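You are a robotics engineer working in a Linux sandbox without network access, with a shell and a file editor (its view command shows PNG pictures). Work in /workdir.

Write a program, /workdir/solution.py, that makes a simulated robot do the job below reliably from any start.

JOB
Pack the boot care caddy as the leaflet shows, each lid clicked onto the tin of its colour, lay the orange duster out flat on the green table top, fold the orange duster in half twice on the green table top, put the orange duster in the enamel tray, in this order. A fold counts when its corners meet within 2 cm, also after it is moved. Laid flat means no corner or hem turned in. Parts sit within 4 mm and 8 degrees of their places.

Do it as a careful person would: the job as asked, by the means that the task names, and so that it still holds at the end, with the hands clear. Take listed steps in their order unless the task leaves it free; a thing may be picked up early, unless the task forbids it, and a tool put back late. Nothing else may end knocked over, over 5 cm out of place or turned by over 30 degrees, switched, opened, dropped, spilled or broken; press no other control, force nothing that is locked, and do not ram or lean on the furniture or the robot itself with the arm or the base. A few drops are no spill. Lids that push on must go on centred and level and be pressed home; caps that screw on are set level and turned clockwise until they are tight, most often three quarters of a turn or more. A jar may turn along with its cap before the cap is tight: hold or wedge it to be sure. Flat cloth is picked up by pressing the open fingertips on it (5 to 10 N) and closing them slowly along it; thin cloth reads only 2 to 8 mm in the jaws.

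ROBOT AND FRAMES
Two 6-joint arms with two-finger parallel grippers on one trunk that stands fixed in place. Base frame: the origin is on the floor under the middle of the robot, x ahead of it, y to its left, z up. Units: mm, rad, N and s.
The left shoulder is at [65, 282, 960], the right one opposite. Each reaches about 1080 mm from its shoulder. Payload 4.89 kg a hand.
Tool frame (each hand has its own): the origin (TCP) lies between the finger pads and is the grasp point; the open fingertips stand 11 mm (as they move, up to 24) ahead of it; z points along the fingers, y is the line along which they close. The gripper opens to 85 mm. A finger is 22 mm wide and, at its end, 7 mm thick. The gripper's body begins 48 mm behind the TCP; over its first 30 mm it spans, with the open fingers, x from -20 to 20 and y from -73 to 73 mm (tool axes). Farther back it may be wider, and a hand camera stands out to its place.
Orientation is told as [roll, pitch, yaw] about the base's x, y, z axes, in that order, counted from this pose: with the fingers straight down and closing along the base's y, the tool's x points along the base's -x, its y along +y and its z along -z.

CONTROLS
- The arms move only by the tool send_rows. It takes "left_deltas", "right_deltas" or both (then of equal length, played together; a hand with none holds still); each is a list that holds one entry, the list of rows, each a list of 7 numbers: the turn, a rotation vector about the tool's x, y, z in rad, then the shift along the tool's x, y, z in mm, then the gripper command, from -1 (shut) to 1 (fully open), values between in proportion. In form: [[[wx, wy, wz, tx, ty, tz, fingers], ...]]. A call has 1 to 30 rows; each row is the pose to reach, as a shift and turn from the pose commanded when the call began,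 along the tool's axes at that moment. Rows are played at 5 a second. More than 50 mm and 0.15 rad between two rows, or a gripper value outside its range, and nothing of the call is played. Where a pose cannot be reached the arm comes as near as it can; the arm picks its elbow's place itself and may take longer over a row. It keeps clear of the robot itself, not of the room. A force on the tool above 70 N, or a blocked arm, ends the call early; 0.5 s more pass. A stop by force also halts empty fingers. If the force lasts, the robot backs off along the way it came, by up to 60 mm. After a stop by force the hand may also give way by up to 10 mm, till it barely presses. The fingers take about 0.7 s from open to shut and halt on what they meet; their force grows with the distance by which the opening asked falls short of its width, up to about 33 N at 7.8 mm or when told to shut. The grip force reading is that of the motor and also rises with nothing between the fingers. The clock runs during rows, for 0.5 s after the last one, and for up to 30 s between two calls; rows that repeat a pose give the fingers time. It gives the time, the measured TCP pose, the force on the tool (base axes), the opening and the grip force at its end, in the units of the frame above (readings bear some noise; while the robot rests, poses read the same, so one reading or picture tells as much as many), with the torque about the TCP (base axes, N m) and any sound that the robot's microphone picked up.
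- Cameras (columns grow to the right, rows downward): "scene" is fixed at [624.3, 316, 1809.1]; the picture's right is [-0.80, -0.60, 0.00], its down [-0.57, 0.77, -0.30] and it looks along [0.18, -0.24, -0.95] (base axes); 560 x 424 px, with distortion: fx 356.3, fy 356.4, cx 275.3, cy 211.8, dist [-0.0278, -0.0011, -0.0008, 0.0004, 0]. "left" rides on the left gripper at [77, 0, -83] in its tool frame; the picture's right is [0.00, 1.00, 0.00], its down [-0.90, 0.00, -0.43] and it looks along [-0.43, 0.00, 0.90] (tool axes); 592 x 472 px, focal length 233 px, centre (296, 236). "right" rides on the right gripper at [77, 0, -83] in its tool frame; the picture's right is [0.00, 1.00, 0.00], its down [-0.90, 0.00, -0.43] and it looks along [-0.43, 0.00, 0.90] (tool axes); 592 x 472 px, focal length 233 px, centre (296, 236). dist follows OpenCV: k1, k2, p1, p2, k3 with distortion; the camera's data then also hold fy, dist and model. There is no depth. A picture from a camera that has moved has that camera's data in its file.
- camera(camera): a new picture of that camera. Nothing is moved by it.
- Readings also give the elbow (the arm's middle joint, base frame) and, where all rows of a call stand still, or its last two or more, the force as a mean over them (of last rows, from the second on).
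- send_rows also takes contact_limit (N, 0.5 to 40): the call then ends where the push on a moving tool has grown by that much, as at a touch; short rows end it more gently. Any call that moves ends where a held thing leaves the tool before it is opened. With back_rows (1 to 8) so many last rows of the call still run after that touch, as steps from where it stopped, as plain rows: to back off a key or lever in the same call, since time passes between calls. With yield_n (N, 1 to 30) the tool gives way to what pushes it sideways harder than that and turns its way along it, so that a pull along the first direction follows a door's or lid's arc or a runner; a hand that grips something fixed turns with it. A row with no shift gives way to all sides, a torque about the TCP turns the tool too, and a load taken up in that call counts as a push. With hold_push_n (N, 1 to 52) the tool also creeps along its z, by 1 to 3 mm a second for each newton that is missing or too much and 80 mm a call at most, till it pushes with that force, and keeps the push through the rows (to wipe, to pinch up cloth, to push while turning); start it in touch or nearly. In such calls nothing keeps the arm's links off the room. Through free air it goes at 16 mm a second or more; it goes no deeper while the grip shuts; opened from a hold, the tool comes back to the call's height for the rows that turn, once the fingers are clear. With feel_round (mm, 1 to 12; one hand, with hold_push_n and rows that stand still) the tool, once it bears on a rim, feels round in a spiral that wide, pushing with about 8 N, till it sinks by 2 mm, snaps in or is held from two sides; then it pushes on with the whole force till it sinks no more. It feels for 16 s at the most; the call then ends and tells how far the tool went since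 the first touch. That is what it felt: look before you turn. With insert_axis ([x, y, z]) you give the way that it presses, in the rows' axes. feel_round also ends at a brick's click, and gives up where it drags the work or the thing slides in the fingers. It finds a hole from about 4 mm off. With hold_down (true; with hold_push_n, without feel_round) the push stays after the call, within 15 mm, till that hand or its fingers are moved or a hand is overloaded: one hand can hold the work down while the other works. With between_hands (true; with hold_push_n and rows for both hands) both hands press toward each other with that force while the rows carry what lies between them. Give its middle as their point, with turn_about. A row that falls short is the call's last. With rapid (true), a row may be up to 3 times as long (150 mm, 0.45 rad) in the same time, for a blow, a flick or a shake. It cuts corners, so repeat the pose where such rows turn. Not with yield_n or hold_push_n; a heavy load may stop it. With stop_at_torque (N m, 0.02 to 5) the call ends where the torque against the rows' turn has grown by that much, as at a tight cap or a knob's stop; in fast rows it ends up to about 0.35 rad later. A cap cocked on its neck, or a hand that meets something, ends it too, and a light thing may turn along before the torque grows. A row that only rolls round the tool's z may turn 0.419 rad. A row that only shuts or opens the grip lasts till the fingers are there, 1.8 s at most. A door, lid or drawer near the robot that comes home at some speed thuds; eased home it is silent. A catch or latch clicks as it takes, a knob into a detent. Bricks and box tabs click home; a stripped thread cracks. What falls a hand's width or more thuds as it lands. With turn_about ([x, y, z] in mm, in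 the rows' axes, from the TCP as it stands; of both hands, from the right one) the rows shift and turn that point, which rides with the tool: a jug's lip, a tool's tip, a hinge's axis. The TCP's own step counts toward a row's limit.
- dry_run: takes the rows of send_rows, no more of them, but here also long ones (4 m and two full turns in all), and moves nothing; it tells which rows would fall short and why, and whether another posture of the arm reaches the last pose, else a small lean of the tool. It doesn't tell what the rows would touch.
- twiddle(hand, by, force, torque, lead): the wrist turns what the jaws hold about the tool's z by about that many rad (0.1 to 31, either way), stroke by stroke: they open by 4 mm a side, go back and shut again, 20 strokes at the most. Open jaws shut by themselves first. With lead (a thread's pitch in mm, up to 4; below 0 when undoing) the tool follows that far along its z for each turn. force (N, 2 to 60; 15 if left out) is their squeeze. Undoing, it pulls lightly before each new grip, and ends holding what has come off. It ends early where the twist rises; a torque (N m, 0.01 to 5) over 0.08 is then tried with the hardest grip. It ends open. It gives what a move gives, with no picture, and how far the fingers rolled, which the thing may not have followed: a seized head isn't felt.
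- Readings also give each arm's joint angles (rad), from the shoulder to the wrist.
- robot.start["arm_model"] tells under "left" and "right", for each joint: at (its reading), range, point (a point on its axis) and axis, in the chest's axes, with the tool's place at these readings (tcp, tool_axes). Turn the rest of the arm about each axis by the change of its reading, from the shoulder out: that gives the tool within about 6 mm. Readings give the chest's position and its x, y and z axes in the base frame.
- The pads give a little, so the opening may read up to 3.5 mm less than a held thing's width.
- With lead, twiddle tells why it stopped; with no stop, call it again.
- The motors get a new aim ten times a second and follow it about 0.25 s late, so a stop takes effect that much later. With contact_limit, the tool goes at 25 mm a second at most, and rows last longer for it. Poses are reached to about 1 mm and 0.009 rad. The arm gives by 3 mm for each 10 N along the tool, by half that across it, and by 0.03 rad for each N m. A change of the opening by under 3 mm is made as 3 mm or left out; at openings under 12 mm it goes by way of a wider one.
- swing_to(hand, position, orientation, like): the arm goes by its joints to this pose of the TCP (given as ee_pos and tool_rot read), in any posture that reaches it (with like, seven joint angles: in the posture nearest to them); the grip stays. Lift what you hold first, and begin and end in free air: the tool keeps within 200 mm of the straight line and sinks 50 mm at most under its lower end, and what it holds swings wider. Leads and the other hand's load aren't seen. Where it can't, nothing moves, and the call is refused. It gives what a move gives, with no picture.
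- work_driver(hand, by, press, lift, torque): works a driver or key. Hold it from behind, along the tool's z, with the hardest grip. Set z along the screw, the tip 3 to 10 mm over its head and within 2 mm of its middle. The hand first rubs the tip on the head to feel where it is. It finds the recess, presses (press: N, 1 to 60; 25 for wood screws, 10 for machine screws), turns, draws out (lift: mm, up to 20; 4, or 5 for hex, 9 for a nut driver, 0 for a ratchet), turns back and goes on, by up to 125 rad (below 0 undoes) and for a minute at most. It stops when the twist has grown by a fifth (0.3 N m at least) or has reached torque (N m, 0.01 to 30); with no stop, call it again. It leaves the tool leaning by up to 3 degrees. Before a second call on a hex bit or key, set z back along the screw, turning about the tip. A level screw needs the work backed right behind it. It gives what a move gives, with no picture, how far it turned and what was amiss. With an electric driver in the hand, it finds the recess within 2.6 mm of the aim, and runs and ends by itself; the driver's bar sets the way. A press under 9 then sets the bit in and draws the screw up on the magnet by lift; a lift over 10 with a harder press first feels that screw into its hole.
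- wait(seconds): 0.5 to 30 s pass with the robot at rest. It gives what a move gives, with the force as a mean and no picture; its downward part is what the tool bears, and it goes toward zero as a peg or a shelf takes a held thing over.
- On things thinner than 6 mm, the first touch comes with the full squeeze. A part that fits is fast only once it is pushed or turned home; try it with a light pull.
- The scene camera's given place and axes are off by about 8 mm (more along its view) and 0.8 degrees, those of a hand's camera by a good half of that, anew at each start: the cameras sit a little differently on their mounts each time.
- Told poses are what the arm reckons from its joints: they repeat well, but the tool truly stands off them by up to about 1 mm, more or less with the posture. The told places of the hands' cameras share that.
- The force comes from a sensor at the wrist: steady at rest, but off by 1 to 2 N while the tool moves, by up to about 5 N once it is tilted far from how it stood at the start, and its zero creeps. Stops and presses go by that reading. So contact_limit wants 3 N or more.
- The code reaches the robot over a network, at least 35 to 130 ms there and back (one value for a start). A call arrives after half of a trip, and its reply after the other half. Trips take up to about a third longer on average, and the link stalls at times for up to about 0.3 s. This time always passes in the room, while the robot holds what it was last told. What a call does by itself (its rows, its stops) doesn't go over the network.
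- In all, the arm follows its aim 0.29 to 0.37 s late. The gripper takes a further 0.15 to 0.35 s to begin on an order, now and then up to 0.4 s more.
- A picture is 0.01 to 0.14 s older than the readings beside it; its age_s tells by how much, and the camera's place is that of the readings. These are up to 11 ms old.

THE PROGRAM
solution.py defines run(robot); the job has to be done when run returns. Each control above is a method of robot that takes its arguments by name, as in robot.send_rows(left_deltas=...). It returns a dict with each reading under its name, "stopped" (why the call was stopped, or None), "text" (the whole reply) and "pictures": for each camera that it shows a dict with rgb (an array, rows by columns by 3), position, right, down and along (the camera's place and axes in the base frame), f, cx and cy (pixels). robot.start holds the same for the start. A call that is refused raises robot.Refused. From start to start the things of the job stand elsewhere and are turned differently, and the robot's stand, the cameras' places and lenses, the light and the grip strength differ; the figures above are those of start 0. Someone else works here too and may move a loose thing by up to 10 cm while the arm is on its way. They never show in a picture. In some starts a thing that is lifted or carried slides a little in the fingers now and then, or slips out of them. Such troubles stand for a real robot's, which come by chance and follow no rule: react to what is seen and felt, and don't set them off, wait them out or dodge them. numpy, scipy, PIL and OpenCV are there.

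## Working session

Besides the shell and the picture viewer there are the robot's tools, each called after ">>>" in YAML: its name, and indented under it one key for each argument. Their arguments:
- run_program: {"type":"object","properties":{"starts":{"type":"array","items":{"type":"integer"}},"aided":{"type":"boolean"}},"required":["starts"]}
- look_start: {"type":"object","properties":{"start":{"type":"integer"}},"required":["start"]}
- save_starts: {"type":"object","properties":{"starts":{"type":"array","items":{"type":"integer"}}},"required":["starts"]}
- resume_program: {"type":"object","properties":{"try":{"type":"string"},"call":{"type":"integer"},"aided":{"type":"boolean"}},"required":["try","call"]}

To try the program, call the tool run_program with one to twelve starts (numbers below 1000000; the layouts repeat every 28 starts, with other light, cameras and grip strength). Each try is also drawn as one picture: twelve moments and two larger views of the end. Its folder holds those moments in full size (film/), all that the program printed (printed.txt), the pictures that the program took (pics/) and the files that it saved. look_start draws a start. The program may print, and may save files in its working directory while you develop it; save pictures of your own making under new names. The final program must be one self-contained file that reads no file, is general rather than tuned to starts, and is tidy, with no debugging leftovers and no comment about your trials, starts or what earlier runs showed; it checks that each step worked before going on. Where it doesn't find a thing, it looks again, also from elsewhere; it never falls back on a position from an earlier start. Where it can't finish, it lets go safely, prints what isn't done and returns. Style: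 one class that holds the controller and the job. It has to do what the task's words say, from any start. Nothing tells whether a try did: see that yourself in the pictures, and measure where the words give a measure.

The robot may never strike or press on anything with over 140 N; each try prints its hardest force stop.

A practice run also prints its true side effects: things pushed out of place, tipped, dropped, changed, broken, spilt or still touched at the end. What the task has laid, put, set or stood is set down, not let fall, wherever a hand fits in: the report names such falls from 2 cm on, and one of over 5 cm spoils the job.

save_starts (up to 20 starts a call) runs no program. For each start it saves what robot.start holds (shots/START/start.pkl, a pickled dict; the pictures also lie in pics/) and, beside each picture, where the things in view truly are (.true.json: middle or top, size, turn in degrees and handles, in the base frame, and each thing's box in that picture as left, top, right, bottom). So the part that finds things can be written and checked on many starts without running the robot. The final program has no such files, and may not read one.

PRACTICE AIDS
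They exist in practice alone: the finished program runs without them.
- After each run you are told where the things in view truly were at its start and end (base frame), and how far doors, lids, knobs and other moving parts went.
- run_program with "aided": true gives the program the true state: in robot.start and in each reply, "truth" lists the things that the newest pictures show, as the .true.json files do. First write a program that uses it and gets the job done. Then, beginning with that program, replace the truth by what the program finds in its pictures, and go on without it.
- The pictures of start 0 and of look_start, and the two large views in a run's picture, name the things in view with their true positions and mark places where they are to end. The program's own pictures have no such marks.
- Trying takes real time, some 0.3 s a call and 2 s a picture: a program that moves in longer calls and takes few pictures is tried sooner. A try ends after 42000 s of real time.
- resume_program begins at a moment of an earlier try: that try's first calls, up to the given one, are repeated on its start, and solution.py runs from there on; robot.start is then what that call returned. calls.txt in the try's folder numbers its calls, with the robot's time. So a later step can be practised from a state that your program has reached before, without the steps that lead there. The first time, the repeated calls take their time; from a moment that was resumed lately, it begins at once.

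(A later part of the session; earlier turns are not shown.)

View /workdir/v/a.png

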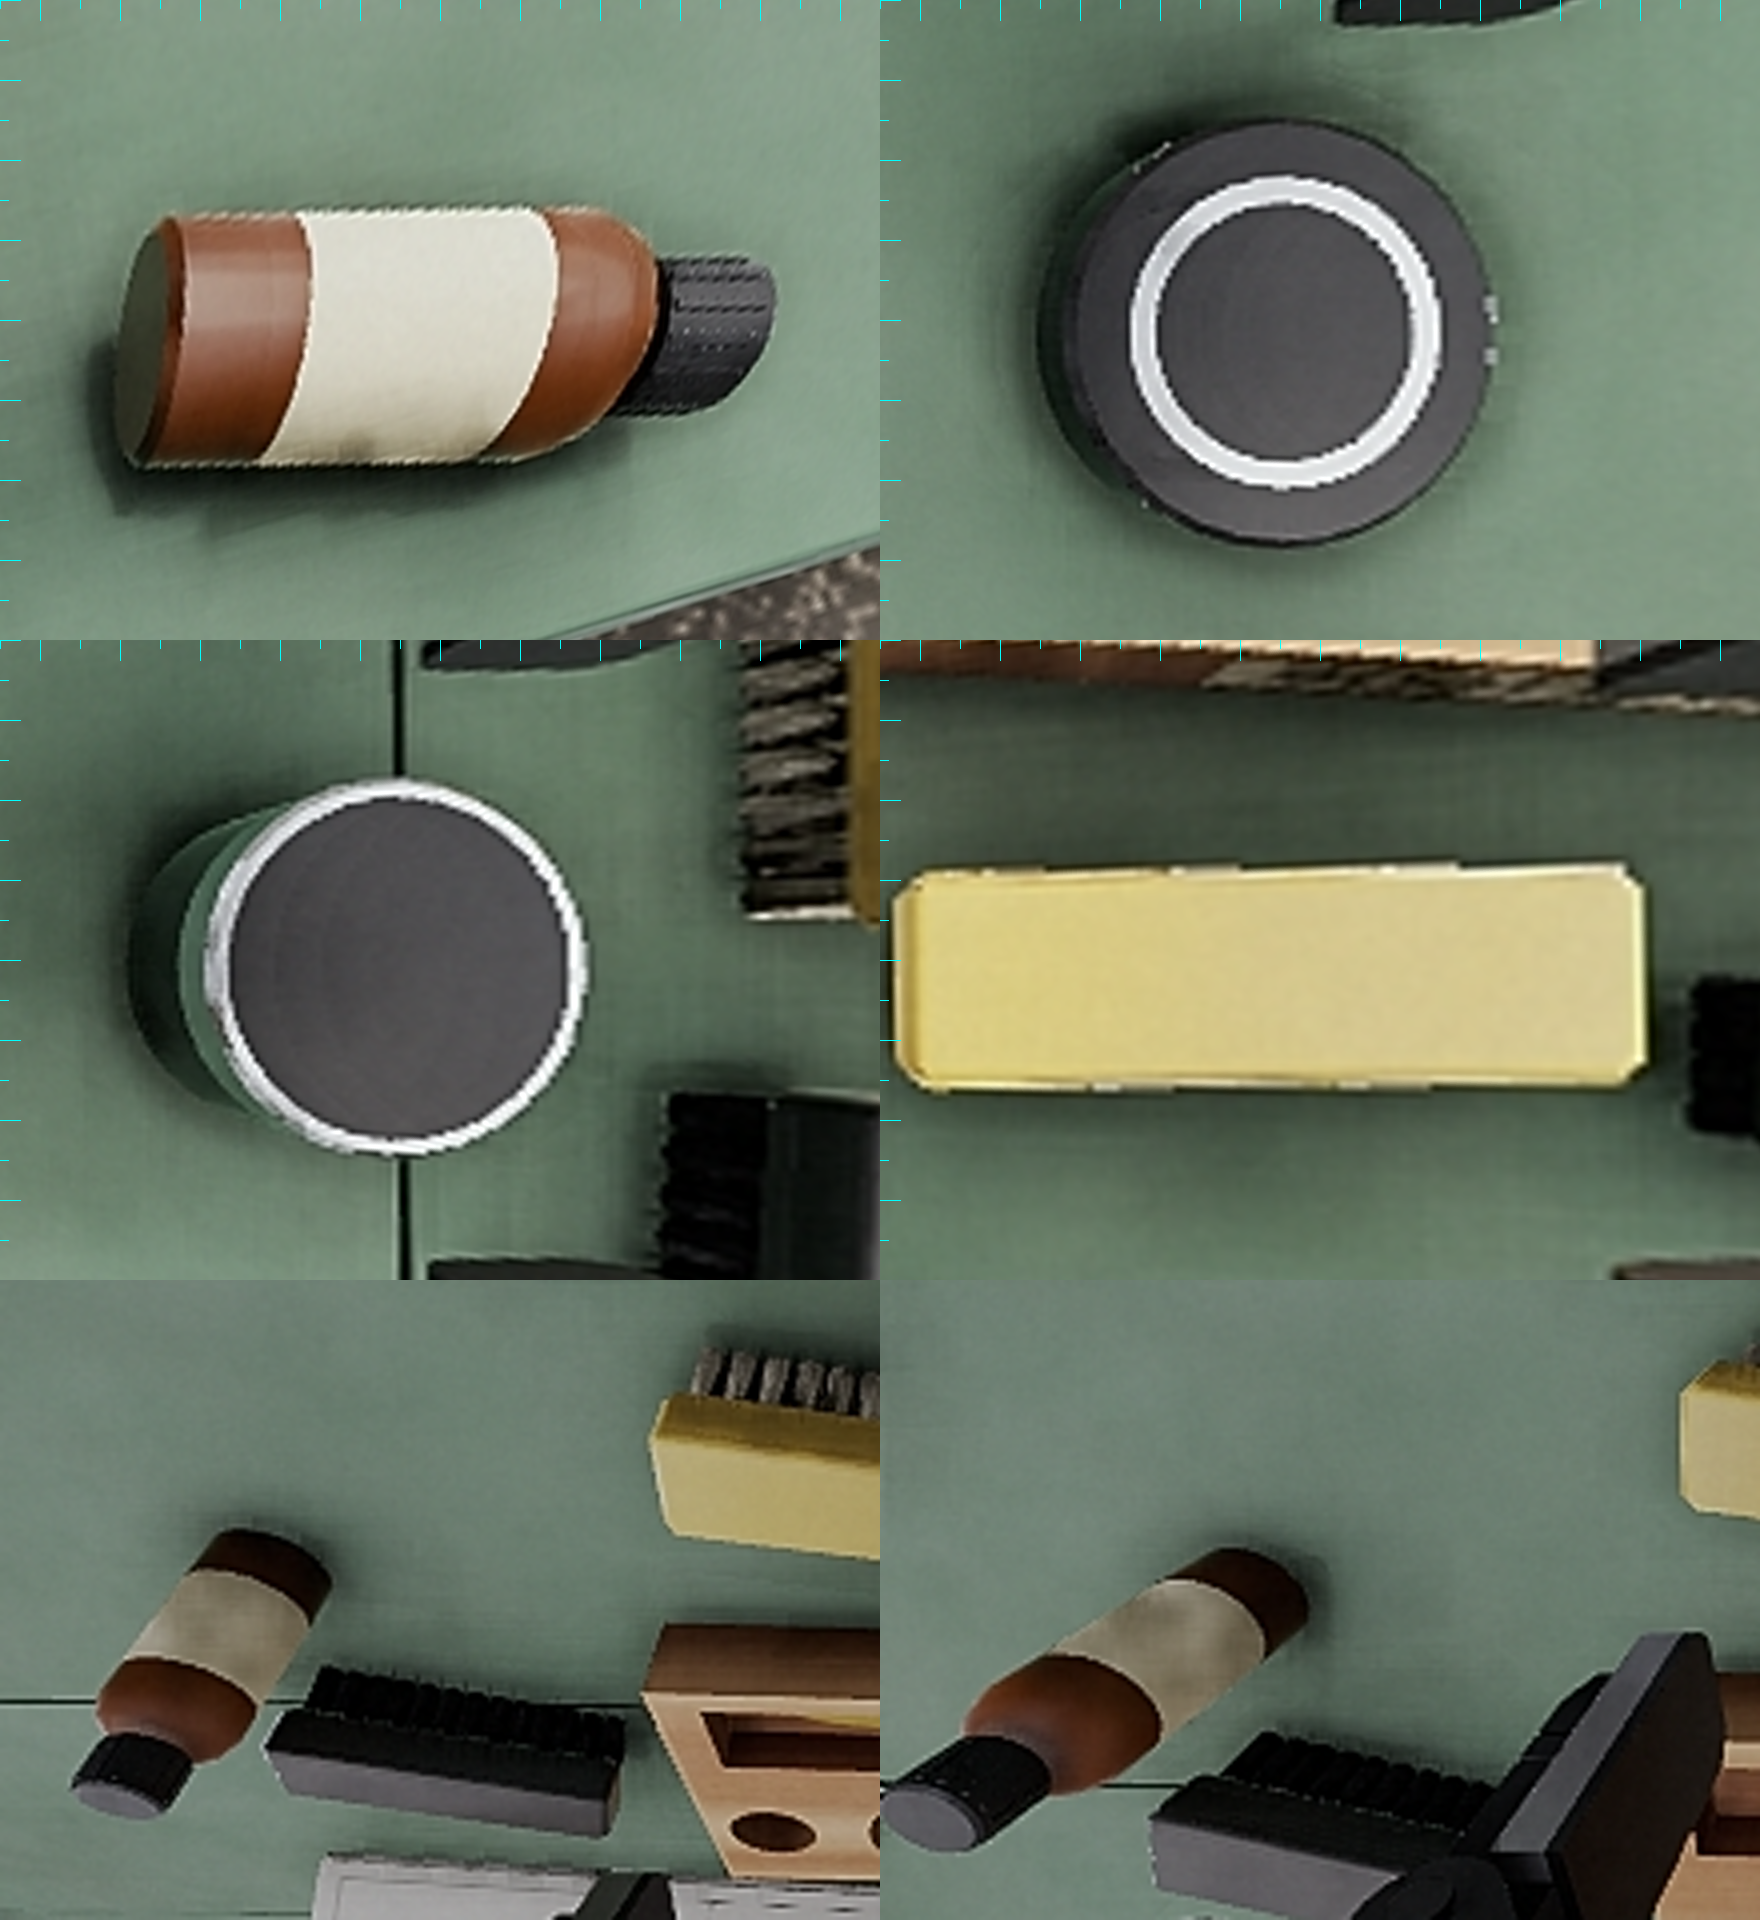

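```bash
cd /workdir; ls; ls dev runs shots | head -120; cat dev/xlib.py; cat dev/kin0.py; cat dev/ut.py
```

```text
dev
mont.py
pics
runs
shots
solution.py
start0
v
dev:
colstat.py
e1.py
e2.py
e3.py
kin0.py
ut.py
xlib.py

runs:
003_start0
004_start8
006_start15
006_start43

shots:
0
1
10
1012
11
12
13
14
15
16
17
18
19
2
20
21
22
23
24
25
26
27
28
3
4
44
5
6
7
8
9
import time, pickle, os, json
import numpy as np, cv2
from scipy.spatial.transform import Rotation as Rot, Slerp
R0=np.diag([-1.,1.,-1.])
def rpy2R(r): return Rot.from_euler('xyz',r).as_matrix()@R0
def R2rpy(R): return Rot.from_matrix(R@R0).as_euler('xyz')
def Rz(a): return Rot.from_rotvec([0,0,a]).as_matrix()
def toolR(yaw,tilt=0.):
    # tilt>0: fingers lean toward the heading (away from camera side)
    return Rz(yaw)@Rot.from_rotvec([0,-tilt,0]).as_matrix()@R0
class X:
    def __init__(s,robot):
        s.r=robot; s.last=dict(robot.start); s.cmd={}; s.g={}; s.n=0
        for h in('left','right'):
            s.sync(h); s.g[h]=1. if s.last[h+'_width']>80 else (-1. if s.last[h+'_width']<60 else 0.)
    def pose(s,h): return np.array(s.last[h+'_ee_pos'],float),rpy2R(s.last[h+'_tool_rot'])
    def sync(s,h): s.cmd[h]=s.pose(h)
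    def up(s,o):
        s.last.update(o); return o
    def truth(s):
        return {t['name']:t for t in s.last['truth']} if isinstance(s.last['truth'],list) else {t['name']:t for t in s.last['truth']['things']}
    def rows(s,seqs,**kw):
        n=max(len(v) for v in seqs.values())
        for a in range(0,n,30):
            args={}
            for h,seq in seqs.items():
                seq=seq+[seq[-1]]*(n-len(seq))
                p0,Q0=s.cmd[h]
                args[h+'_deltas']=[[[*map(float,Rot.from_matrix(Q0.T@R).as_rotvec()),*map(float,Q0.T@(p-p0)),float(g)] for p,R,g in seq[a:a+30]]]
                s.cmd[h]=seq[a:a+30][-1][:2]; s.g[h]=seq[a:a+30][-1][2]
            t=time.time()
            o=s.up(s.r.send_rows(**args,**kw))
            if o['stopped'] or kw.get('hold_push_n'):
                print('STOP',o['stopped'])
                for h in seqs: s.sync(h)
                if o['stopped']: break
        return o
    def line(s,h,p=None,R=None,g=None,step=40,rstep=.13,frm=None):
        p0,Q0=frm or s.cmd[h]
        p=p0 if p is None else np.array(p,float); R=Q0 if R is None else R
        g=s.g[h] if g is None else g
        w=Rot.from_matrix(Q0.T@R).as_rotvec()
        n=int(max(1,np.ceil(np.linalg.norm(p-p0)/step),np.ceil(np.linalg.norm(w)/rstep)))
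        return [(p0+(p-p0)*k/n,Q0@Rot.from_rotvec(w*k/n).as_matrix(),g) for k in range(1,n+1)]
    def go(s,h,p=None,R=None,g=None,step=40,hold=1,**kw):
        seq=s.line(h,p,R,g,step); seq+=[seq[-1]]*hold
        o=s.rows({h:seq},**kw); s.show(h); return o
    def show(s,h,tag=''):
        o=s.last
        print(tag,h,'t',o['time_s'],o[h+'_ee_pos'],o[h+'_tool_rot'],'err',np.round(s.pose(h)[0]-s.cmd[h][0],1),'F',o[h+'_contact_force'],'w',o[h+'_width'],'gf',o[h+'_grasp_force'],'q',o[h+'_joint angles'],flush=True)
    def pic(s,c):
        o=s.r.camera(camera=c)
        if 'truth' in o: s.last['truth']=o['truth']
        return o['pictures'][c]
import numpy as np,pickle,json,sys
sys.path.insert(0,'dev')
from xlib import *
def geom(m):
    P=np.array(m['point']);A=np.array(m['axis']);tcp=np.array(m['tcp']);T=np.array(m['tool_axes'])
    lat=A[1]; flat=lambda v:v-lat*(v@lat)
    W=P[5]+A[5]*((tcp-P[5])@A[5])
    return dict(base=P[0],L1=np.linalg.norm(flat(P[3]-P[1])),L2=np.linalg.norm(flat(P[4]-P[3])),off=(W-P[0])@lat,d5=np.linalg.norm(flat(W-P[4])),d6=np.linalg.norm(tcp-W))
def ik(side,p,R):
    z=R[:,2]; W=p-242*z-np.array([60,420*side,960.])
    r2=W[0]**2+W[1]**2-133.5**2
    if r2<0: return None
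    r=np.sqrt(r2); head=np.arctan2(W[1],W[0])+side*np.arctan2(133.5,r)
    er=np.array([np.cos(head),np.sin(head),0]);el=np.array([-er[1],er[0],0])
    a5=np.cross(z,el); n=np.linalg.norm(a5); a5/=n
    a=r-100*a5@er; b=W[2]-100*a5[2]
    return np.hypot(a,b),head,np.arctan2(np.cross(-a5,R[:,0])@z,-a5@R[:,0])
def truth(s):
    T={}
    for c in ['scene','left','right']:
        for t in json.load(open(f'shots/{s}/pics/000_{c}.true.json'))['things']: T[t['name']]=t
    return T
if __name__=='__main__':
    for s in(0,5,16):
        st=pickle.load(open(f'shots/{s}/start.pkl','rb'))
        for h in('left','right'): print(geom(st['arm_model'][h]), ik(1 if h=='left' else -1,np.array(st[h+'_ee_pos']),rpy2R(st[h+'_tool_rot'])),st[h+'_joint angles'])
    print(ik(1,np.array([699.3,249.7,1019.9]),rpy2R([0.004,-1.105,-1.571])),[-0.283, 0.447, 0.0, 1.564, 1.51, 0.538, -2.14])
    for s in range(28):
        c=truth(s)['boot care caddy']; a=np.radians(c['yaw']); out=[]
        for lx,ly in[(-92,22),(-24,22),(44,22),(103,22),(-62,-35),(62,-35)]:
            p=np.array(c['centre'],float)+Rz(a)@[lx,ly,0]
            best=None
            for t in range(0,60,2):
                yaws=np.radians(np.arange(0,360,10)) if ly>0 else [a,a+np.pi]
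                d=min(max(ik(1,p+[0,0,40+dz],toolR(y,np.radians(t)))[0] for dz in(0,45)) for y in yaws)
                if d<812: best=t;break
            if ly<0: out.append((best,int(ik(1,p+[0,0,85],toolR(0))[0]-812)))
            else: out.append(best)
        print(s,c['centre'][:2],c['yaw'],out)
import json,cv2,numpy as np,pickle
def load(path):
    d=json.load(open(path[:-4]+'.json')); 
    for k in('position','right','down','along','dist'):
        if k in d: d[k]=np.array(d[k],float)
    d['rgb']=cv2.imread(path)[:,:,::-1].copy(); return d
def proj(p,P):
    P=np.asarray(P,float)-p['position']
    z=P@p['along']; x=P@p['right']/z; y=P@p['down']/z
    if 'dist' in p:
        k1,k2,p1,p2,k3=p['dist']; r=x*x+y*y; f=1+k1*r+k2*r*r+k3*r**3
        x,y=x*f+2*p1*x*y+p2*(r+2*x*x),y*f+p1*(r+2*y*y)+2*p2*x*y
    return np.stack([p['cx']+p['f']*x,p['cy']+p.get('fy',p['f'])*y],-1)
def rect(p,c,size,z,res=1.,yaw=0.):
    w,h=int(size[0]/res),int(size[1]/res)
    u,v=np.meshgrid((np.arange(w)-(w-1)/2)*res,-(np.arange(h)-(h-1)/2)*res)
    P=np.stack([c[0]+np.cos(yaw)*u-np.sin(yaw)*v,c[1]+np.sin(yaw)*u+np.cos(yaw)*v,np.full(u.shape,z)],-1)
    m=proj(p,P).astype(np.float32)
    return cv2.remap(p['rgb'],m[...,0],m[...,1],cv2.INTER_CUBIC)
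def save(n,im): cv2.imwrite(n,im[:,:,::-1] if im.ndim==3 else im)
```

```bash
cd /workdir; cat dev/e3.py; cat dev/colstat.py; cat mont.py; ls shots/0 shots/0/pics 2>/dev/null; cat start0/pics/000_left.json; cat start0/pics/000_scene.json
```

```text
def tip(w): return 11+np.sqrt(57**2-(w/2-5)**2)-42.9
def G(w): return 2*w/85-1
def run(robot):
    x=X(robot); t0=time.time(); h='left'
    T=x.truth()
    def tr(n):
        x.pic('left'); t=x.truth().get(n); print('   truth',round(time.time()-t0),t,flush=True); return t
    def touch(p,lim=5,step=40):
        o=x.rows({h:x.line(h,p,step=step)},contact_limit=lim); x.show(h,'touch'); print(o['text'].split('\n')[-1] if 'sound' in o['text'] else '',[ (k,o[k]) for k in o if 'sound' in k or 'heard' in k]); return o
    cad=T['boot care caddy']; ca=np.radians(cad['yaw']); cc=np.array(cad['centre'])
    for w in (85,57,28,0):
        x.go(h,[660,20,790],toolR(0),g=G(w),hold=4); x.pic(h); touch([660,20,745],4); print('   w',w,'model',tip(w)); x.go(h,[660,20,790])
    x.go(h,[700,20,900],g=1)
    for name,loc,wd,gz,yaw in [('black polish tin',(-92,22),50,22,0),('black tin lid',(-92,22),57,2,0),('yellow shoe brush',(62,-35),28,22,None),('leather oil bottle',(103,22),28,35,0)]:
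        t=T[name]; p=np.array(t['centre']); p[2]=740+gz+tip(wd)
        y0=yaw if yaw is not None else np.radians(t['yaw']); y1=ca+np.pi/2 if yaw is not None else ca
        if yaw is not None: y1=(y1+np.pi/2)%np.pi-np.pi/2
        x.go(h,[p[0],p[1],880],toolR(y0),g=G(wd+14)); x.pic(h)
        x.go(h,p+[0,0,30]); x.pic(h); touch(p); x.go(h,g=-1,hold=5); tr(name)
        x.go(h,[p[0],p[1],880]); tr(name)
        q=cc+Rz(ca)@[loc[0],loc[1],0]; q[2]=p[2]+(26+10 if 'lid' not in name else 60)
        x.go(h,[q[0],q[1],880],toolR(y1)); tr(name)
        x.go(h,q); x.go(h,x.cmd[h][0]+q-x.pose(h)[0]); tr(name)
        touch(q-[0,0,40],6); tr(name)
        p1,R1=x.cmd[h]
        o=x.rows({h:[(p1,R1,-1)]*5},hold_push_n=12 if 'lid' not in name else 45,feel_round=4); x.show(h,'feel'); print([l for l in o['text'].split('\n') if not l.startswith(('left_','right_','chest'))]); tr(name)
        x.go(h,g=G(wd+10),hold=3); x.go(h,x.cmd[h][0]+[0,0,70]); tr(name); print(x.truth()['boot care caddy'])
    q=cc+Rz(ca)@[44,22,0]; q[2]=800
    x.go(h,q+[0,0,60],g=-1); x.go(h,q); touch(q-[0,0,40]); x.go(h,x.cmd[h][0]+[0,0,4]); touch(x.cmd[h][0]+[-35,0,0],15,10); tr('boot care caddy'); x.go(h,x.cmd[h][0]+[5,0,0]); x.go(h,x.cmd[h][0]+[0,0,80])
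import sys; sys.path.insert(0,'dev'); sys.path.insert(0,'.')
from ut import *
from kin0 import truth,Rz
import collections
S=collections.defaultdict(list)
def table(p):
    im=p['rgb'][::3,::3].reshape(-1,3).astype(float)+8
    L=np.log(im); a=L[:,0]-L[:,1]; b=L[:,2]-L[:,1]
    g=(a+b<-0.2)&(a<-0.06)&(b<0.03)&(im[:,1]>50)
    return np.median(im[g],0)
for s in list(range(28))+[28,44,1012]:
    T=truth(s)
    for c in('left','right','scene'):
        p=load(f'shots/{s}/pics/000_{c}.png'); t=table(p)
        S['TABLE'+c].append([np.log(t[0]/t[1]),np.log(t[2]/t[1]),t[1]/100])
        vis={x['name'] for x in json.load(open(f'shots/{s}/pics/000_{c}.true.json'))['things']}
        def samp(n,P):
            u=proj(p,P)
            if not(3<u[0]<p['rgb'].shape[1]-3 and 3<u[1]<(270 if c!='scene' else 420)): return
            v=p['rgb'][int(u[1])-1:int(u[1])+2,int(u[0])-1:int(u[0])+2].reshape(-1,3).mean(0)+8
            L=np.log(v/t); S[n].append([L[0]-L[1],L[2]-L[1],L[1]])
        for n,x in T.items():
            if n not in vis: continue
            if 'foot_top_z' in x and c!='scene' and 'caddy' not in n and 'bottle' not in n: samp(n,[*x['centre'][:2],x['foot_top_z'][1] if 'tray' not in n else 744])
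            if 'caddy' in n: samp(n,np.array([*x['centre'][:2],766])+Rz(np.radians(x['yaw']))@[0,-20,0])
            if 'duster' in n: samp(n,np.array(x['centre'])+[0,0,10])
np.set_printoptions(precision=2,suppress=True,linewidth=200)
for n,v in S.items():
    v=np.array(v); print(f'{n:22}',len(v),*[np.percentile(v[:,k],[0,10,50,90,100]) for k in range(3)])
import sys,cv2,numpy as np
def mont(files,cols,out,scale=1.0,labels=None):
    ims=[cv2.imread(f) if isinstance(f,str) else f for f in files]
    ims=[cv2.resize(i,None,fx=scale,fy=scale,interpolation=cv2.INTER_CUBIC if scale>1 else cv2.INTER_AREA) for i in ims]
    h=max(i.shape[0] for i in ims);w=max(i.shape[1] for i in ims)
    rows=(len(ims)+cols-1)//cols
    M=np.zeros((rows*h,cols*w,3),np.uint8)
    for k,i in enumerate(ims):
        i=i.copy()
        if labels is not None: cv2.putText(i,str(labels[k]),(5,18),0,0.6,(255,255,0),2)
        M[k//cols*h:k//cols*h+i.shape[0],k%cols*w:k%cols*w+i.shape[1]]=i
    cv2.imwrite(out,M)
if __name__=='__main__':
    out=sys.argv[1];cols=int(sys.argv[2]);sc=float(sys.argv[3])
    mont(sys.argv[4:],cols,out,sc,[f.replace('/pics','')[-24:] for f in sys.argv[4:]])
shots/0:
pics
start.pkl

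shots/0/pics:
000_left.json
000_left.png
000_left.true.json
000_right.json
000_right.png
000_right.true.json
000_scene.json
000_scene.png
000_scene.true.json
{"position": [528.2, 303.8, 1108.5], "right": [0.0018, 1.0, 0.0011], "down": [0.9023, -0.0021, 0.4309], "along": [0.4309, 0.0001, -0.9024], "f": 233.2, "cx": 296.0, "cy": 236.0, "age_s": 0.038}{"position": [624.3, 316.0, 1809.1], "right": [-0.8018, -0.5976, 0.0], "down": [-0.5707, 0.7657, -0.2966], "along": [0.1773, -0.2378, -0.955], "f": 356.3, "cx": 275.3, "cy": 211.8, "fy": 356.4, "dist": [-0.0278, -0.0011, -0.0008, 0.0004, 0], "model": "radial", "age_s": 0.052}
```

View /workdir/start0/pics/000_scene.png

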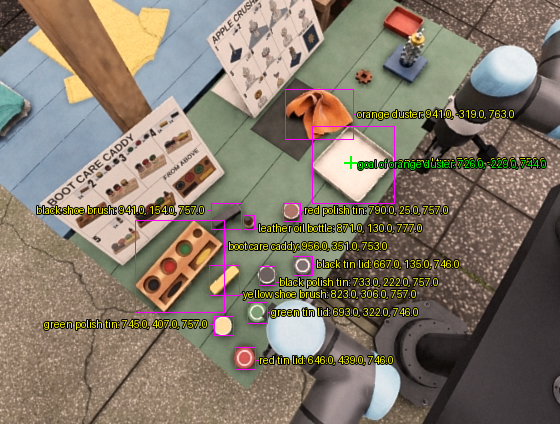

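```bash
cd /workdir; python3 mont.py v/a.png 3 1.0 shots/0/pics/000_left.png shots/4/pics/000_left.png shots/14/pics/000_left.png shots/16/pics/000_left.png shots/27/pics/000_left.png shots/20/pics/000_left.png; ls runs/006_start15/pics | head -80; python3 dev/kin0.py | tail -28; cat shots/0/pics/000_scene.true.json
```

```text
000_left.json
000_left.png
000_right.json
000_right.png
000_scene.json
000_scene.png
002_left.json
002_left.png
007_left.json
007_left.png
012_left.json
012_left.png
017_left.json
017_left.png
024_left.json
024_left.png
026_left.json
026_left.png
030_left.json
030_left.png
032_left.json
032_left.png
034_left.json
034_left.png
038_left.json
038_left.png
040_left.json
040_left.png
043_left.json
043_left.png
046_left.json
046_left.png
049_left.json
049_left.png
051_left.json
051_left.png
055_left.json
055_left.png
057_left.json
057_left.png
059_left.json
059_left.png
063_left.json
063_left.png
065_left.json
065_left.png
068_left.json
068_left.png
071_left.json
071_left.png
074_left.json
074_left.png
076_left.json
076_left.png
080_left.json
080_left.png
082_left.json
082_left.png
084_left.json
084_left.png
088_left.json
088_left.png
090_left.json
090_left.png
093_left.json
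093_left.png
096_left.json
096_left.png
099_left.json
099_left.png
101_left.json
101_left.png
104_left.json
104_left.png
107_left.json
107_left.png
109_left.json
109_left.png
112_left.json
112_left.png
0 [956.0, 351.0] -92.0 [2, 2, 4, 4, (0, -49), (0, -44)]
1 [957.0, 293.0] -122.0 [14, 6, 0, 0, (0, -10), (0, -63)]
2 [942.0, 282.0] 109.0 [2, 0, 0, 0, (20, 40), (0, -15)]
3 [936.0, 190.0] 76.0 [0, 0, 0, 0, (None, 30), (None, 29)]
4 [916.0, 132.0] 87.0 [0, 0, 0, 0, (38, 41), (14, 9)]
5 [938.0, 215.0] 73.0 [0, 0, 0, 0, (None, 21), (None, 29)]
6 [951.0, 167.0] 83.0 [4, 0, 0, 0, (None, 59), (None, 40)]
7 [920.0, 197.0] -87.0 [0, 0, 4, 8, (0, -75), (0, -36)]
8 [949.0, 327.0] 96.0 [0, 0, 0, 0, (32, 29), (10, 4)]
9 [966.0, 296.0] -71.0 [0, 4, 10, 18, (0, -56), (2, 1)]
10 [946.0, 277.0] -75.0 [0, 0, 6, 12, (0, -71), (0, -19)]
11 [917.0, 186.0] -92.0 [0, 0, 2, 6, (0, -71), (0, -41)]
12 [952.0, 210.0] 72.0 [0, 0, 0, 0, (None, 35), (None, 45)]
13 [950.0, 309.0] 76.0 [0, 0, 0, 0, (None, 13), (None, 27)]
14 [928.0, 141.0] 104.0 [8, 0, 0, 0, (28, 61), (0, -1)]
15 [933.0, 289.0] -93.0 [0, 0, 0, 2, (0, -68), (0, -56)]
16 [390.0, 502.0] 174.0 [0, 0, 0, 0, (0, -499), (0, -606)]
17 [926.0, 202.0] -94.0 [0, 0, 4, 6, (0, -63), (0, -40)]
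18 [959.0, 300.0] 64.0 [0, 0, 0, 4, (10, 10), (40, 48)]
19 [969.0, 362.0] -78.0 [0, 4, 8, 12, (0, -50), (0, -16)]
20 [971.0, 286.0] 82.0 [0, 0, 0, 0, (None, 45), (None, 44)]
21 [971.0, 293.0] 71.0 [0, 0, 0, 4, (None, 31), (None, 54)]
22 [951.0, 247.0] 68.0 [0, 0, 0, 0, (None, 19), (None, 42)]
23 [935.0, 182.0] -89.0 [0, 2, 8, 12, (0, -55), (0, -19)]
24 [979.0, 297.0] 106.0 [10, 2, 0, 0, (48, 72), (20, 24)]
25 [924.0, 208.0] 80.0 [0, 0, 0, 0, (None, 17), (None, 9)]
26 [447.0, 510.0] -149.0 [0, 0, 0, 0, (0, -462), (0, -579)]
27 [917.0, 233.0] -90.0 [0, 0, 0, 4, (0, -81), (0, -53)]
{"time_s": 0.0, "things": [{"name": "boot care caddy", "centre": [956.0, 351.0, 753.0], "size": [250.0, 116.0, 26.0], "yaw": -92.0, "tilt": 0, "foot_top_z": [740.0, 766.0], "box": [135, 220, 224, 312]}, {"name": "black polish tin", "centre": [733.0, 222.0, 757.0], "size": [50.0, 50.0, 34.0], "yaw": 140.0, "tilt": 0, "foot_top_z": [740.0, 774.0], "box": [259, 266, 275, 285]}, {"name": "red polish tin", "centre": [790.0, 25.0, 757.0], "size": [50.0, 50.0, 34.0], "yaw": -13.0, "tilt": 0, "foot_top_z": [740.0, 774.0], "box": [283, 203, 300, 221]}, {"name": "green polish tin", "centre": [745.0, 407.0, 757.0], "size": [50.0, 50.0, 34.0], "yaw": 74.0, "tilt": 0, "foot_top_z": [740.0, 774.0], "box": [214, 316, 233, 335]}, {"name": "black shoe brush", "centre": [941.0, 154.0, 757.0], "size": [96.0, 28.0, 34.0], "yaw": -108.0, "tilt": 0, "foot_top_z": [740.0, 774.0], "box": [211, 203, 241, 229]}, {"name": "yellow shoe brush", "centre": [823.0, 306.0, 757.0], "size": [96.0, 28.0, 34.0], "yaw": -99.0, "tilt": 0, "foot_top_z": [740.0, 774.0], "box": [209, 265, 239, 295]}, {"name": "leather oil bottle", "centre": [871.0, 130.0, 777.0], "size": [28.0, 28.0, 75.0], "yaw": -4.0, "tilt": 0, "foot_top_z": [740.0, 815.0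], "box": [243, 215, 254, 229]}, {"name": "black tin lid", "centre": [667.0, 135.0, 746.0], "size": [57.0, 57.0, 12.0], "yaw": -94.0, "tilt": 0, "foot_top_z": [740.0, 752.0], "box": [293, 256, 312, 275]}, {"name": "red tin lid", "centre": [646.0, 439.0, 746.0], "size": [57.0, 57.0, 12.0], "yaw": 39.0, "tilt": 0, "foot_top_z": [740.0, 752.0], "box": [235, 347, 255, 369]}, {"name": "green tin lid", "centre": [693.0, 322.0, 746.0], "size": [57.0, 57.0, 12.0], "yaw": -125.0, "tilt": 0, "foot_top_z": [740.0, 752.0], "box": [247, 302, 267, 323]}, {"name": "orange duster", "centre": [941.0, -319.0, 763.0], "corners": [[1020.0, -264.0, 745.0], [893.0, -220.0, 747.0], [813.0, -361.0, 753.0], [953.0, -403.0, 749.0]], "top_z": 822.0, "own_corners": [[997.0, -248.0, 744.0], [1008.0, -305.0, 750.0], [828.0, -340.0, 741.0], [893.0, -220.0, 747.0]], "lies_open": 0.28, "box": [285, 89, 353, 139]}, {"name": "green table top", "top": [850.0, -210.0, 740.0], "size": [1420.0, 520.0], "yaw": -90.0}, {"name": "tray", "top": [726.0, -229.0, 744.0], "size": [194.0, 184.0], "yaw": -95.0}, {"name": "enamel tray", "centre": [726.0, -229.0, 752.0], "size": [200.0, 190.0, 25.0], "yaw": -95.0, "tilt": 0, "foot_top_z": [740.0, 765.0], "box": [312, 126, 394, 203]}]}
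```

View /workdir/v/a.png

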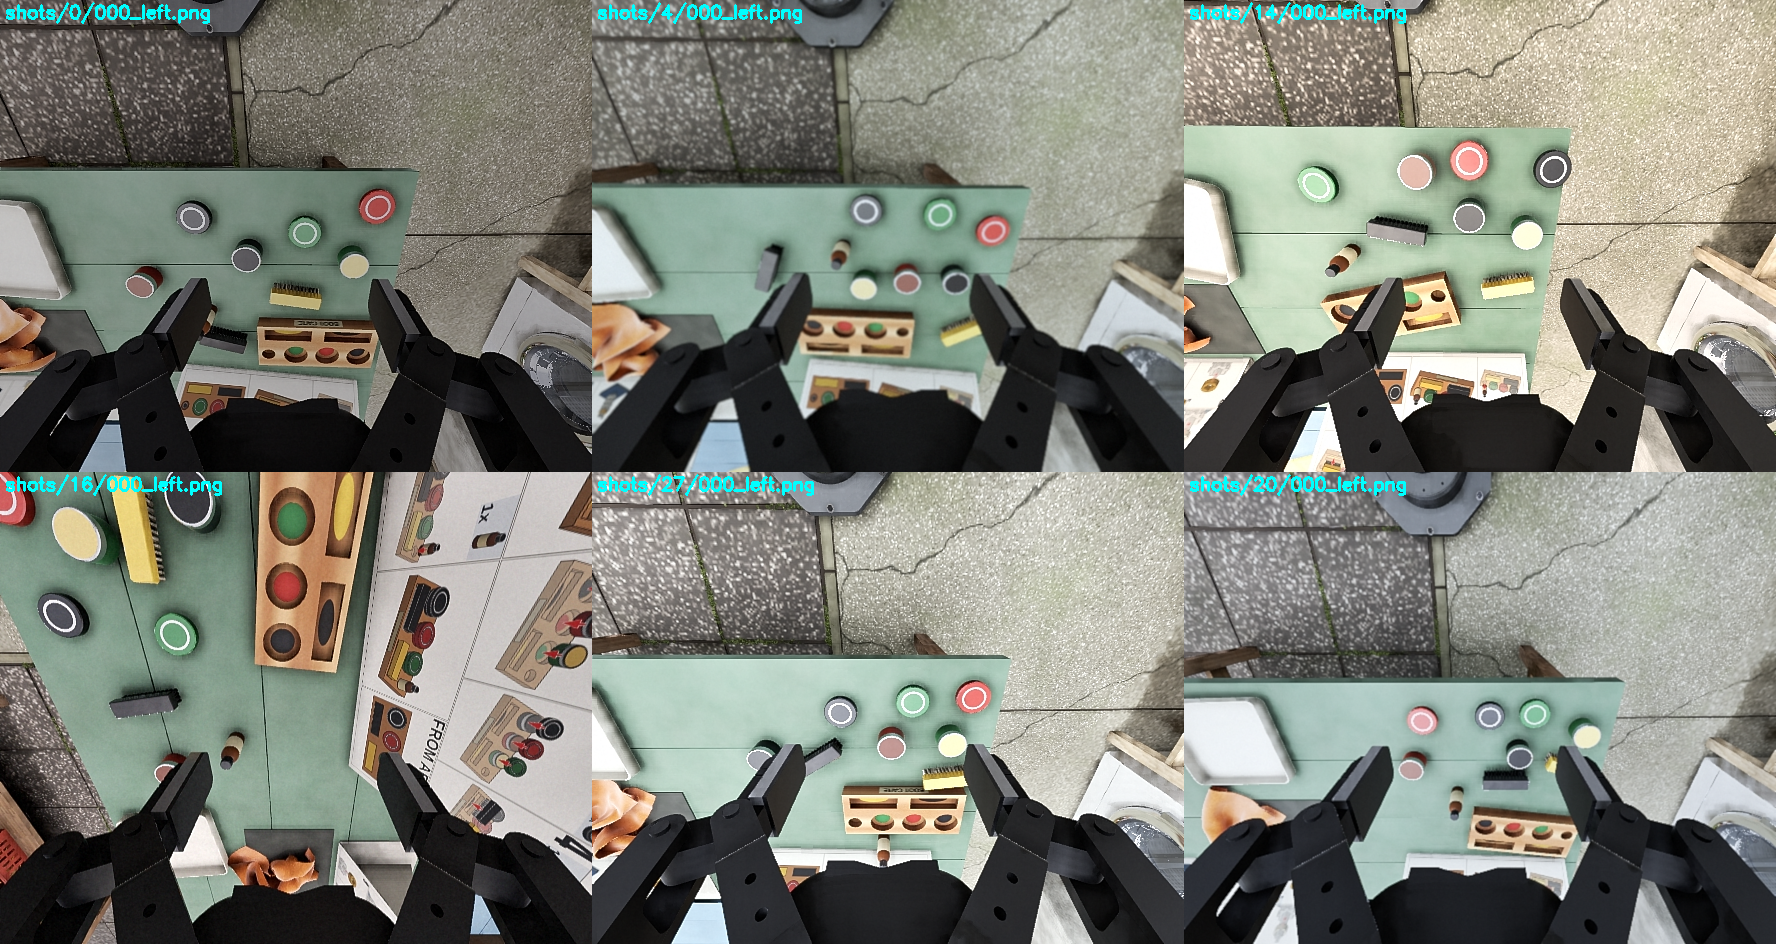

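```bash
cd /workdir; P=runs/006_start15/pics; python3 mont.py v/a.png 3 1.0 $P/024_left.png $P/026_left.png $P/040_left.png $P/049_left.png $P/063_left.png $P/074_left.png $P/088_left.png $P/099_left.png $P/017_left.png; grep -n "truth" runs/006_start15/printed.txt | cut -c1-260 | head -40; cat runs/006_start15/calls.txt | head -50 | cut -c1-120
```

```text
31:   truth 71 {'name': 'black polish tin', 'centre': [742.0, 292.0, 757.0], 'size': [50.0, 50.0, 34.0], 'yaw': -83.0, 'tilt': 0, 'foot_top_z': [740.0, 774.0]}
33:   truth 77 {'name': 'black polish tin', 'centre': [741.0, 292.0, 853.0], 'size': [50.0, 50.0, 34.0], 'yaw': -83.0, 'tilt': 0, 'foot_top_z': [836.0, 870.0]}
35:   truth 86 {'name': 'black polish tin', 'centre': [959.0, 380.0, 853.0], 'size': [50.0, 50.0, 34.0], 'yaw': -86.0, 'tilt': 0, 'foot_top_z': [836.0, 870.0]}
38:   truth 95 {'name': 'black polish tin', 'centre': [961.0, 379.0, 792.0], 'size': [50.0, 50.0, 34.0], 'yaw': -86.0, 'tilt': 0, 'foot_top_z': [775.0, 809.0]}
42:   truth 103 {'name': 'black polish tin', 'centre': [960.0, 380.0, 769.0], 'size': [50.0, 50.0, 34.0], 'yaw': -86.0, 'tilt': 0, 'foot_top_z': [752.0, 786.0]}
46:   truth 169 {'name': 'black polish tin', 'centre': [959.0, 380.0, 769.0], 'size': [50.0, 50.0, 34.0], 'yaw': -86.0, 'tilt': 0, 'foot_top_z': [752.0, 786.0]}
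49:   truth 178 {'name': 'black polish tin', 'centre': [959.0, 380.0, 769.0], 'size': [50.0, 50.0, 34.0], 'yaw': -86.0, 'tilt': 0, 'foot_top_z': [752.0, 786.0]}
56:   truth 197 {'name': 'black tin lid', 'centre': [676.0, 105.0, 746.0], 'size': [57.0, 57.0, 12.0], 'yaw': -2.0, 'tilt': 0, 'foot_top_z': [740.0, 752.0]}
58:   truth 201 {'name': 'black tin lid', 'centre': [677.0, 105.0, 864.0], 'size': [57.0, 57.0, 12.0], 'yaw': -2.0, 'tilt': 0, 'foot_top_z': [858.0, 870.0]}
60:   truth 211 {'name': 'black tin lid', 'centre': [958.0, 380.0, 861.0], 'size': [57.0, 57.0, 12.0], 'yaw': -5.0, 'tilt': 0, 'foot_top_z': [855.0, 867.0]}
63:   truth 218 {'name': 'black tin lid', 'centre': [958.0, 379.0, 807.0], 'size': [57.0, 57.0, 12.0], 'yaw': -5.0, 'tilt': 0, 'foot_top_z': [801.0, 813.0]}
67:   truth 223 {'name': 'black tin lid', 'centre': [958.0, 380.0, 784.0], 'size': [57.0, 57.0, 12.0], 'yaw': -5.0, 'tilt': 0, 'foot_top_z': [778.0, 791.0]}
71:   truth 268 {'name': 'black tin lid', 'centre': [958.0, 379.0, 784.0], 'size': [57.0, 57.0, 12.0], 'yaw': -6.0, 'tilt': 0, 'foot_top_z': [778.0, 790.0]}
74:   truth 274 {'name': 'black tin lid', 'centre': [958.0, 379.0, 784.0], 'size': [57.0, 57.0, 12.0], 'yaw': -6.0, 'tilt': 0, 'foot_top_z': [778.0, 790.0]}
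81:   truth 288 {'name': 'yellow shoe brush', 'centre': [832.0, 344.0, 757.0], 'size': [96.0, 28.0, 34.0], 'yaw': -90.0, 'tilt': 0, 'foot_top_z': [740.0, 774.0]}
83:   truth 291 {'name': 'yellow shoe brush', 'centre': [832.0, 344.0, 850.0], 'size': [96.0, 28.0, 34.0], 'yaw': -90.0, 'tilt': 0, 'foot_top_z': [833.0, 867.0]}
85:   truth 295 {'name': 'yellow shoe brush', 'centre': [897.0, 230.0, 850.0], 'size': [96.0, 28.0, 34.0], 'yaw': -92.0, 'tilt': 0, 'foot_top_z': [833.0, 867.0]}
88:   truth 300 {'name': 'yellow shoe brush', 'centre': [895.0, 231.0, 797.0], 'size': [96.0, 28.0, 34.0], 'yaw': -92.0, 'tilt': 0, 'foot_top_z': [780.0, 814.0]}
92:   truth 305 {'name': 'yellow shoe brush', 'centre': [895.0, 230.0, 783.0], 'size': [96.0, 28.0, 34.0], 'yaw': -92.0, 'tilt': 0, 'foot_top_z': [766.0, 800.0]}
96:   truth 319 {'name': 'yellow shoe brush', 'centre': [891.0, 230.0, 769.0], 'size': [96.0, 28.0, 34.0], 'yaw': -92.0, 'tilt': 0, 'foot_top_z': [752.0, 786.0]}
99:   truth 324 {'name': 'yellow shoe brush', 'centre': [891.0, 230.0, 769.0], 'size': [96.0, 28.0, 34.0], 'yaw': -92.0, 'tilt': 0, 'foot_top_z': [752.0, 786.0]}
106:   truth 343 {'name': 'leather oil bottle', 'centre': [631.0, -70.0, 754.0], 'size': [28.0, 28.0, 75.0], 'yaw': -17.0, 'tilt': 90, 'foot_top_z': [735.0, 773.0]}
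108:   truth 346 {'name': 'leather oil bottle', 'centre': [631.0, -70.0, 754.0], 'size': [28.0, 28.0, 75.0], 'yaw': -17.0, 'tilt': 90, 'foot_top_z': [735.0, 773.0]}
110:   truth 350 {'name': 'leather oil bottle', 'centre': [631.0, -70.0, 754.0], 'size': [28.0, 28.0, 75.0], 'yaw': -17.0, 'tilt': 90, 'foot_top_z': [735.0, 773.0]}
113:   truth 355 {'name': 'leather oil bottle', 'centre': [631.0, -70.0, 754.0], 'size': [28.0, 28.0, 75.0], 'yaw': -17.0, 'tilt': 90, 'foot_top_z': [735.0, 773.0]}
116:   truth 360 {'name': 'leather oil bottle', 'centre': [631.0, -70.0, 754.0], 'size': [28.0, 28.0, 75.0], 'yaw': -17.0, 'tilt': 90, 'foot_top_z': [735.0, 773.0]}
120:   truth 402 {'name': 'leather oil bottle', 'centre': [631.0, -70.0, 754.0], 'size': [28.0, 28.0, 75.0], 'yaw': -17.0, 'tilt': 90, 'foot_top_z': [735.0, 773.0]}
123:   truth 409 {'name': 'leather oil bottle', 'centre': [631.0, -70.0, 754.0], 'size': [28.0, 28.0, 75.0], 'yaw': -17.0, 'tilt': 90, 'foot_top_z': [735.0, 773.0]}
133:   truth 424 {'name': 'boot care caddy', 'centre': [917.0, 290.0, 753.0], 'size': [250.0, 116.0, 26.0], 'yaw': -99.0, 'tilt': 0, 'foot_top_z': [740.0, 766.0]}
1 3.4 s send_rows
2 3.5 s camera
3 6.2 s send_rows
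4 7.3 s send_rows
5 9.7 s send_rows
6 9.8 s camera
7 12.1 s send_rows
8 13.3 s send_rows
9 15.0 s send_rows
10 15.3 s camera
11 17.4 s send_rows
12 18.6 s send_rows
13 20.4 s send_rows
14 20.5 s camera
15 22.6 s send_rows
16 23.8 s send_rows
17 25.4 s send_rows
18 27.8 s send_rows
19 27.9 s camera
20 29.3 s send_rows
21 29.5 s camera
22 31.5 s send_rows
23 34.1 s send_rows
24 34.2 s camera
25 35.8 s send_rows
26 35.9 s camera
27 38.1 s send_rows
28 38.2 s camera
29 39.6 s send_rows
30 40.8 s send_rows
31 41.0 s camera
32 43.1 s send_rows
33 43.2 s camera
34 60.6 s send_rows
35 60.8 s camera
36 63.6 s send_rows
37 65.0 s send_rows
38 65.1 s camera
39 68.1 s send_rows
40 68.2 s camera
41 69.8 s send_rows
42 69.9 s camera
43 71.9 s send_rows
44 74.5 s send_rows
45 74.6 s camera
46 76.2 s send_rows
47 76.3 s camera
48 79.4 s send_rows
49 79.5 s camera
50 80.9 s send_rows
```

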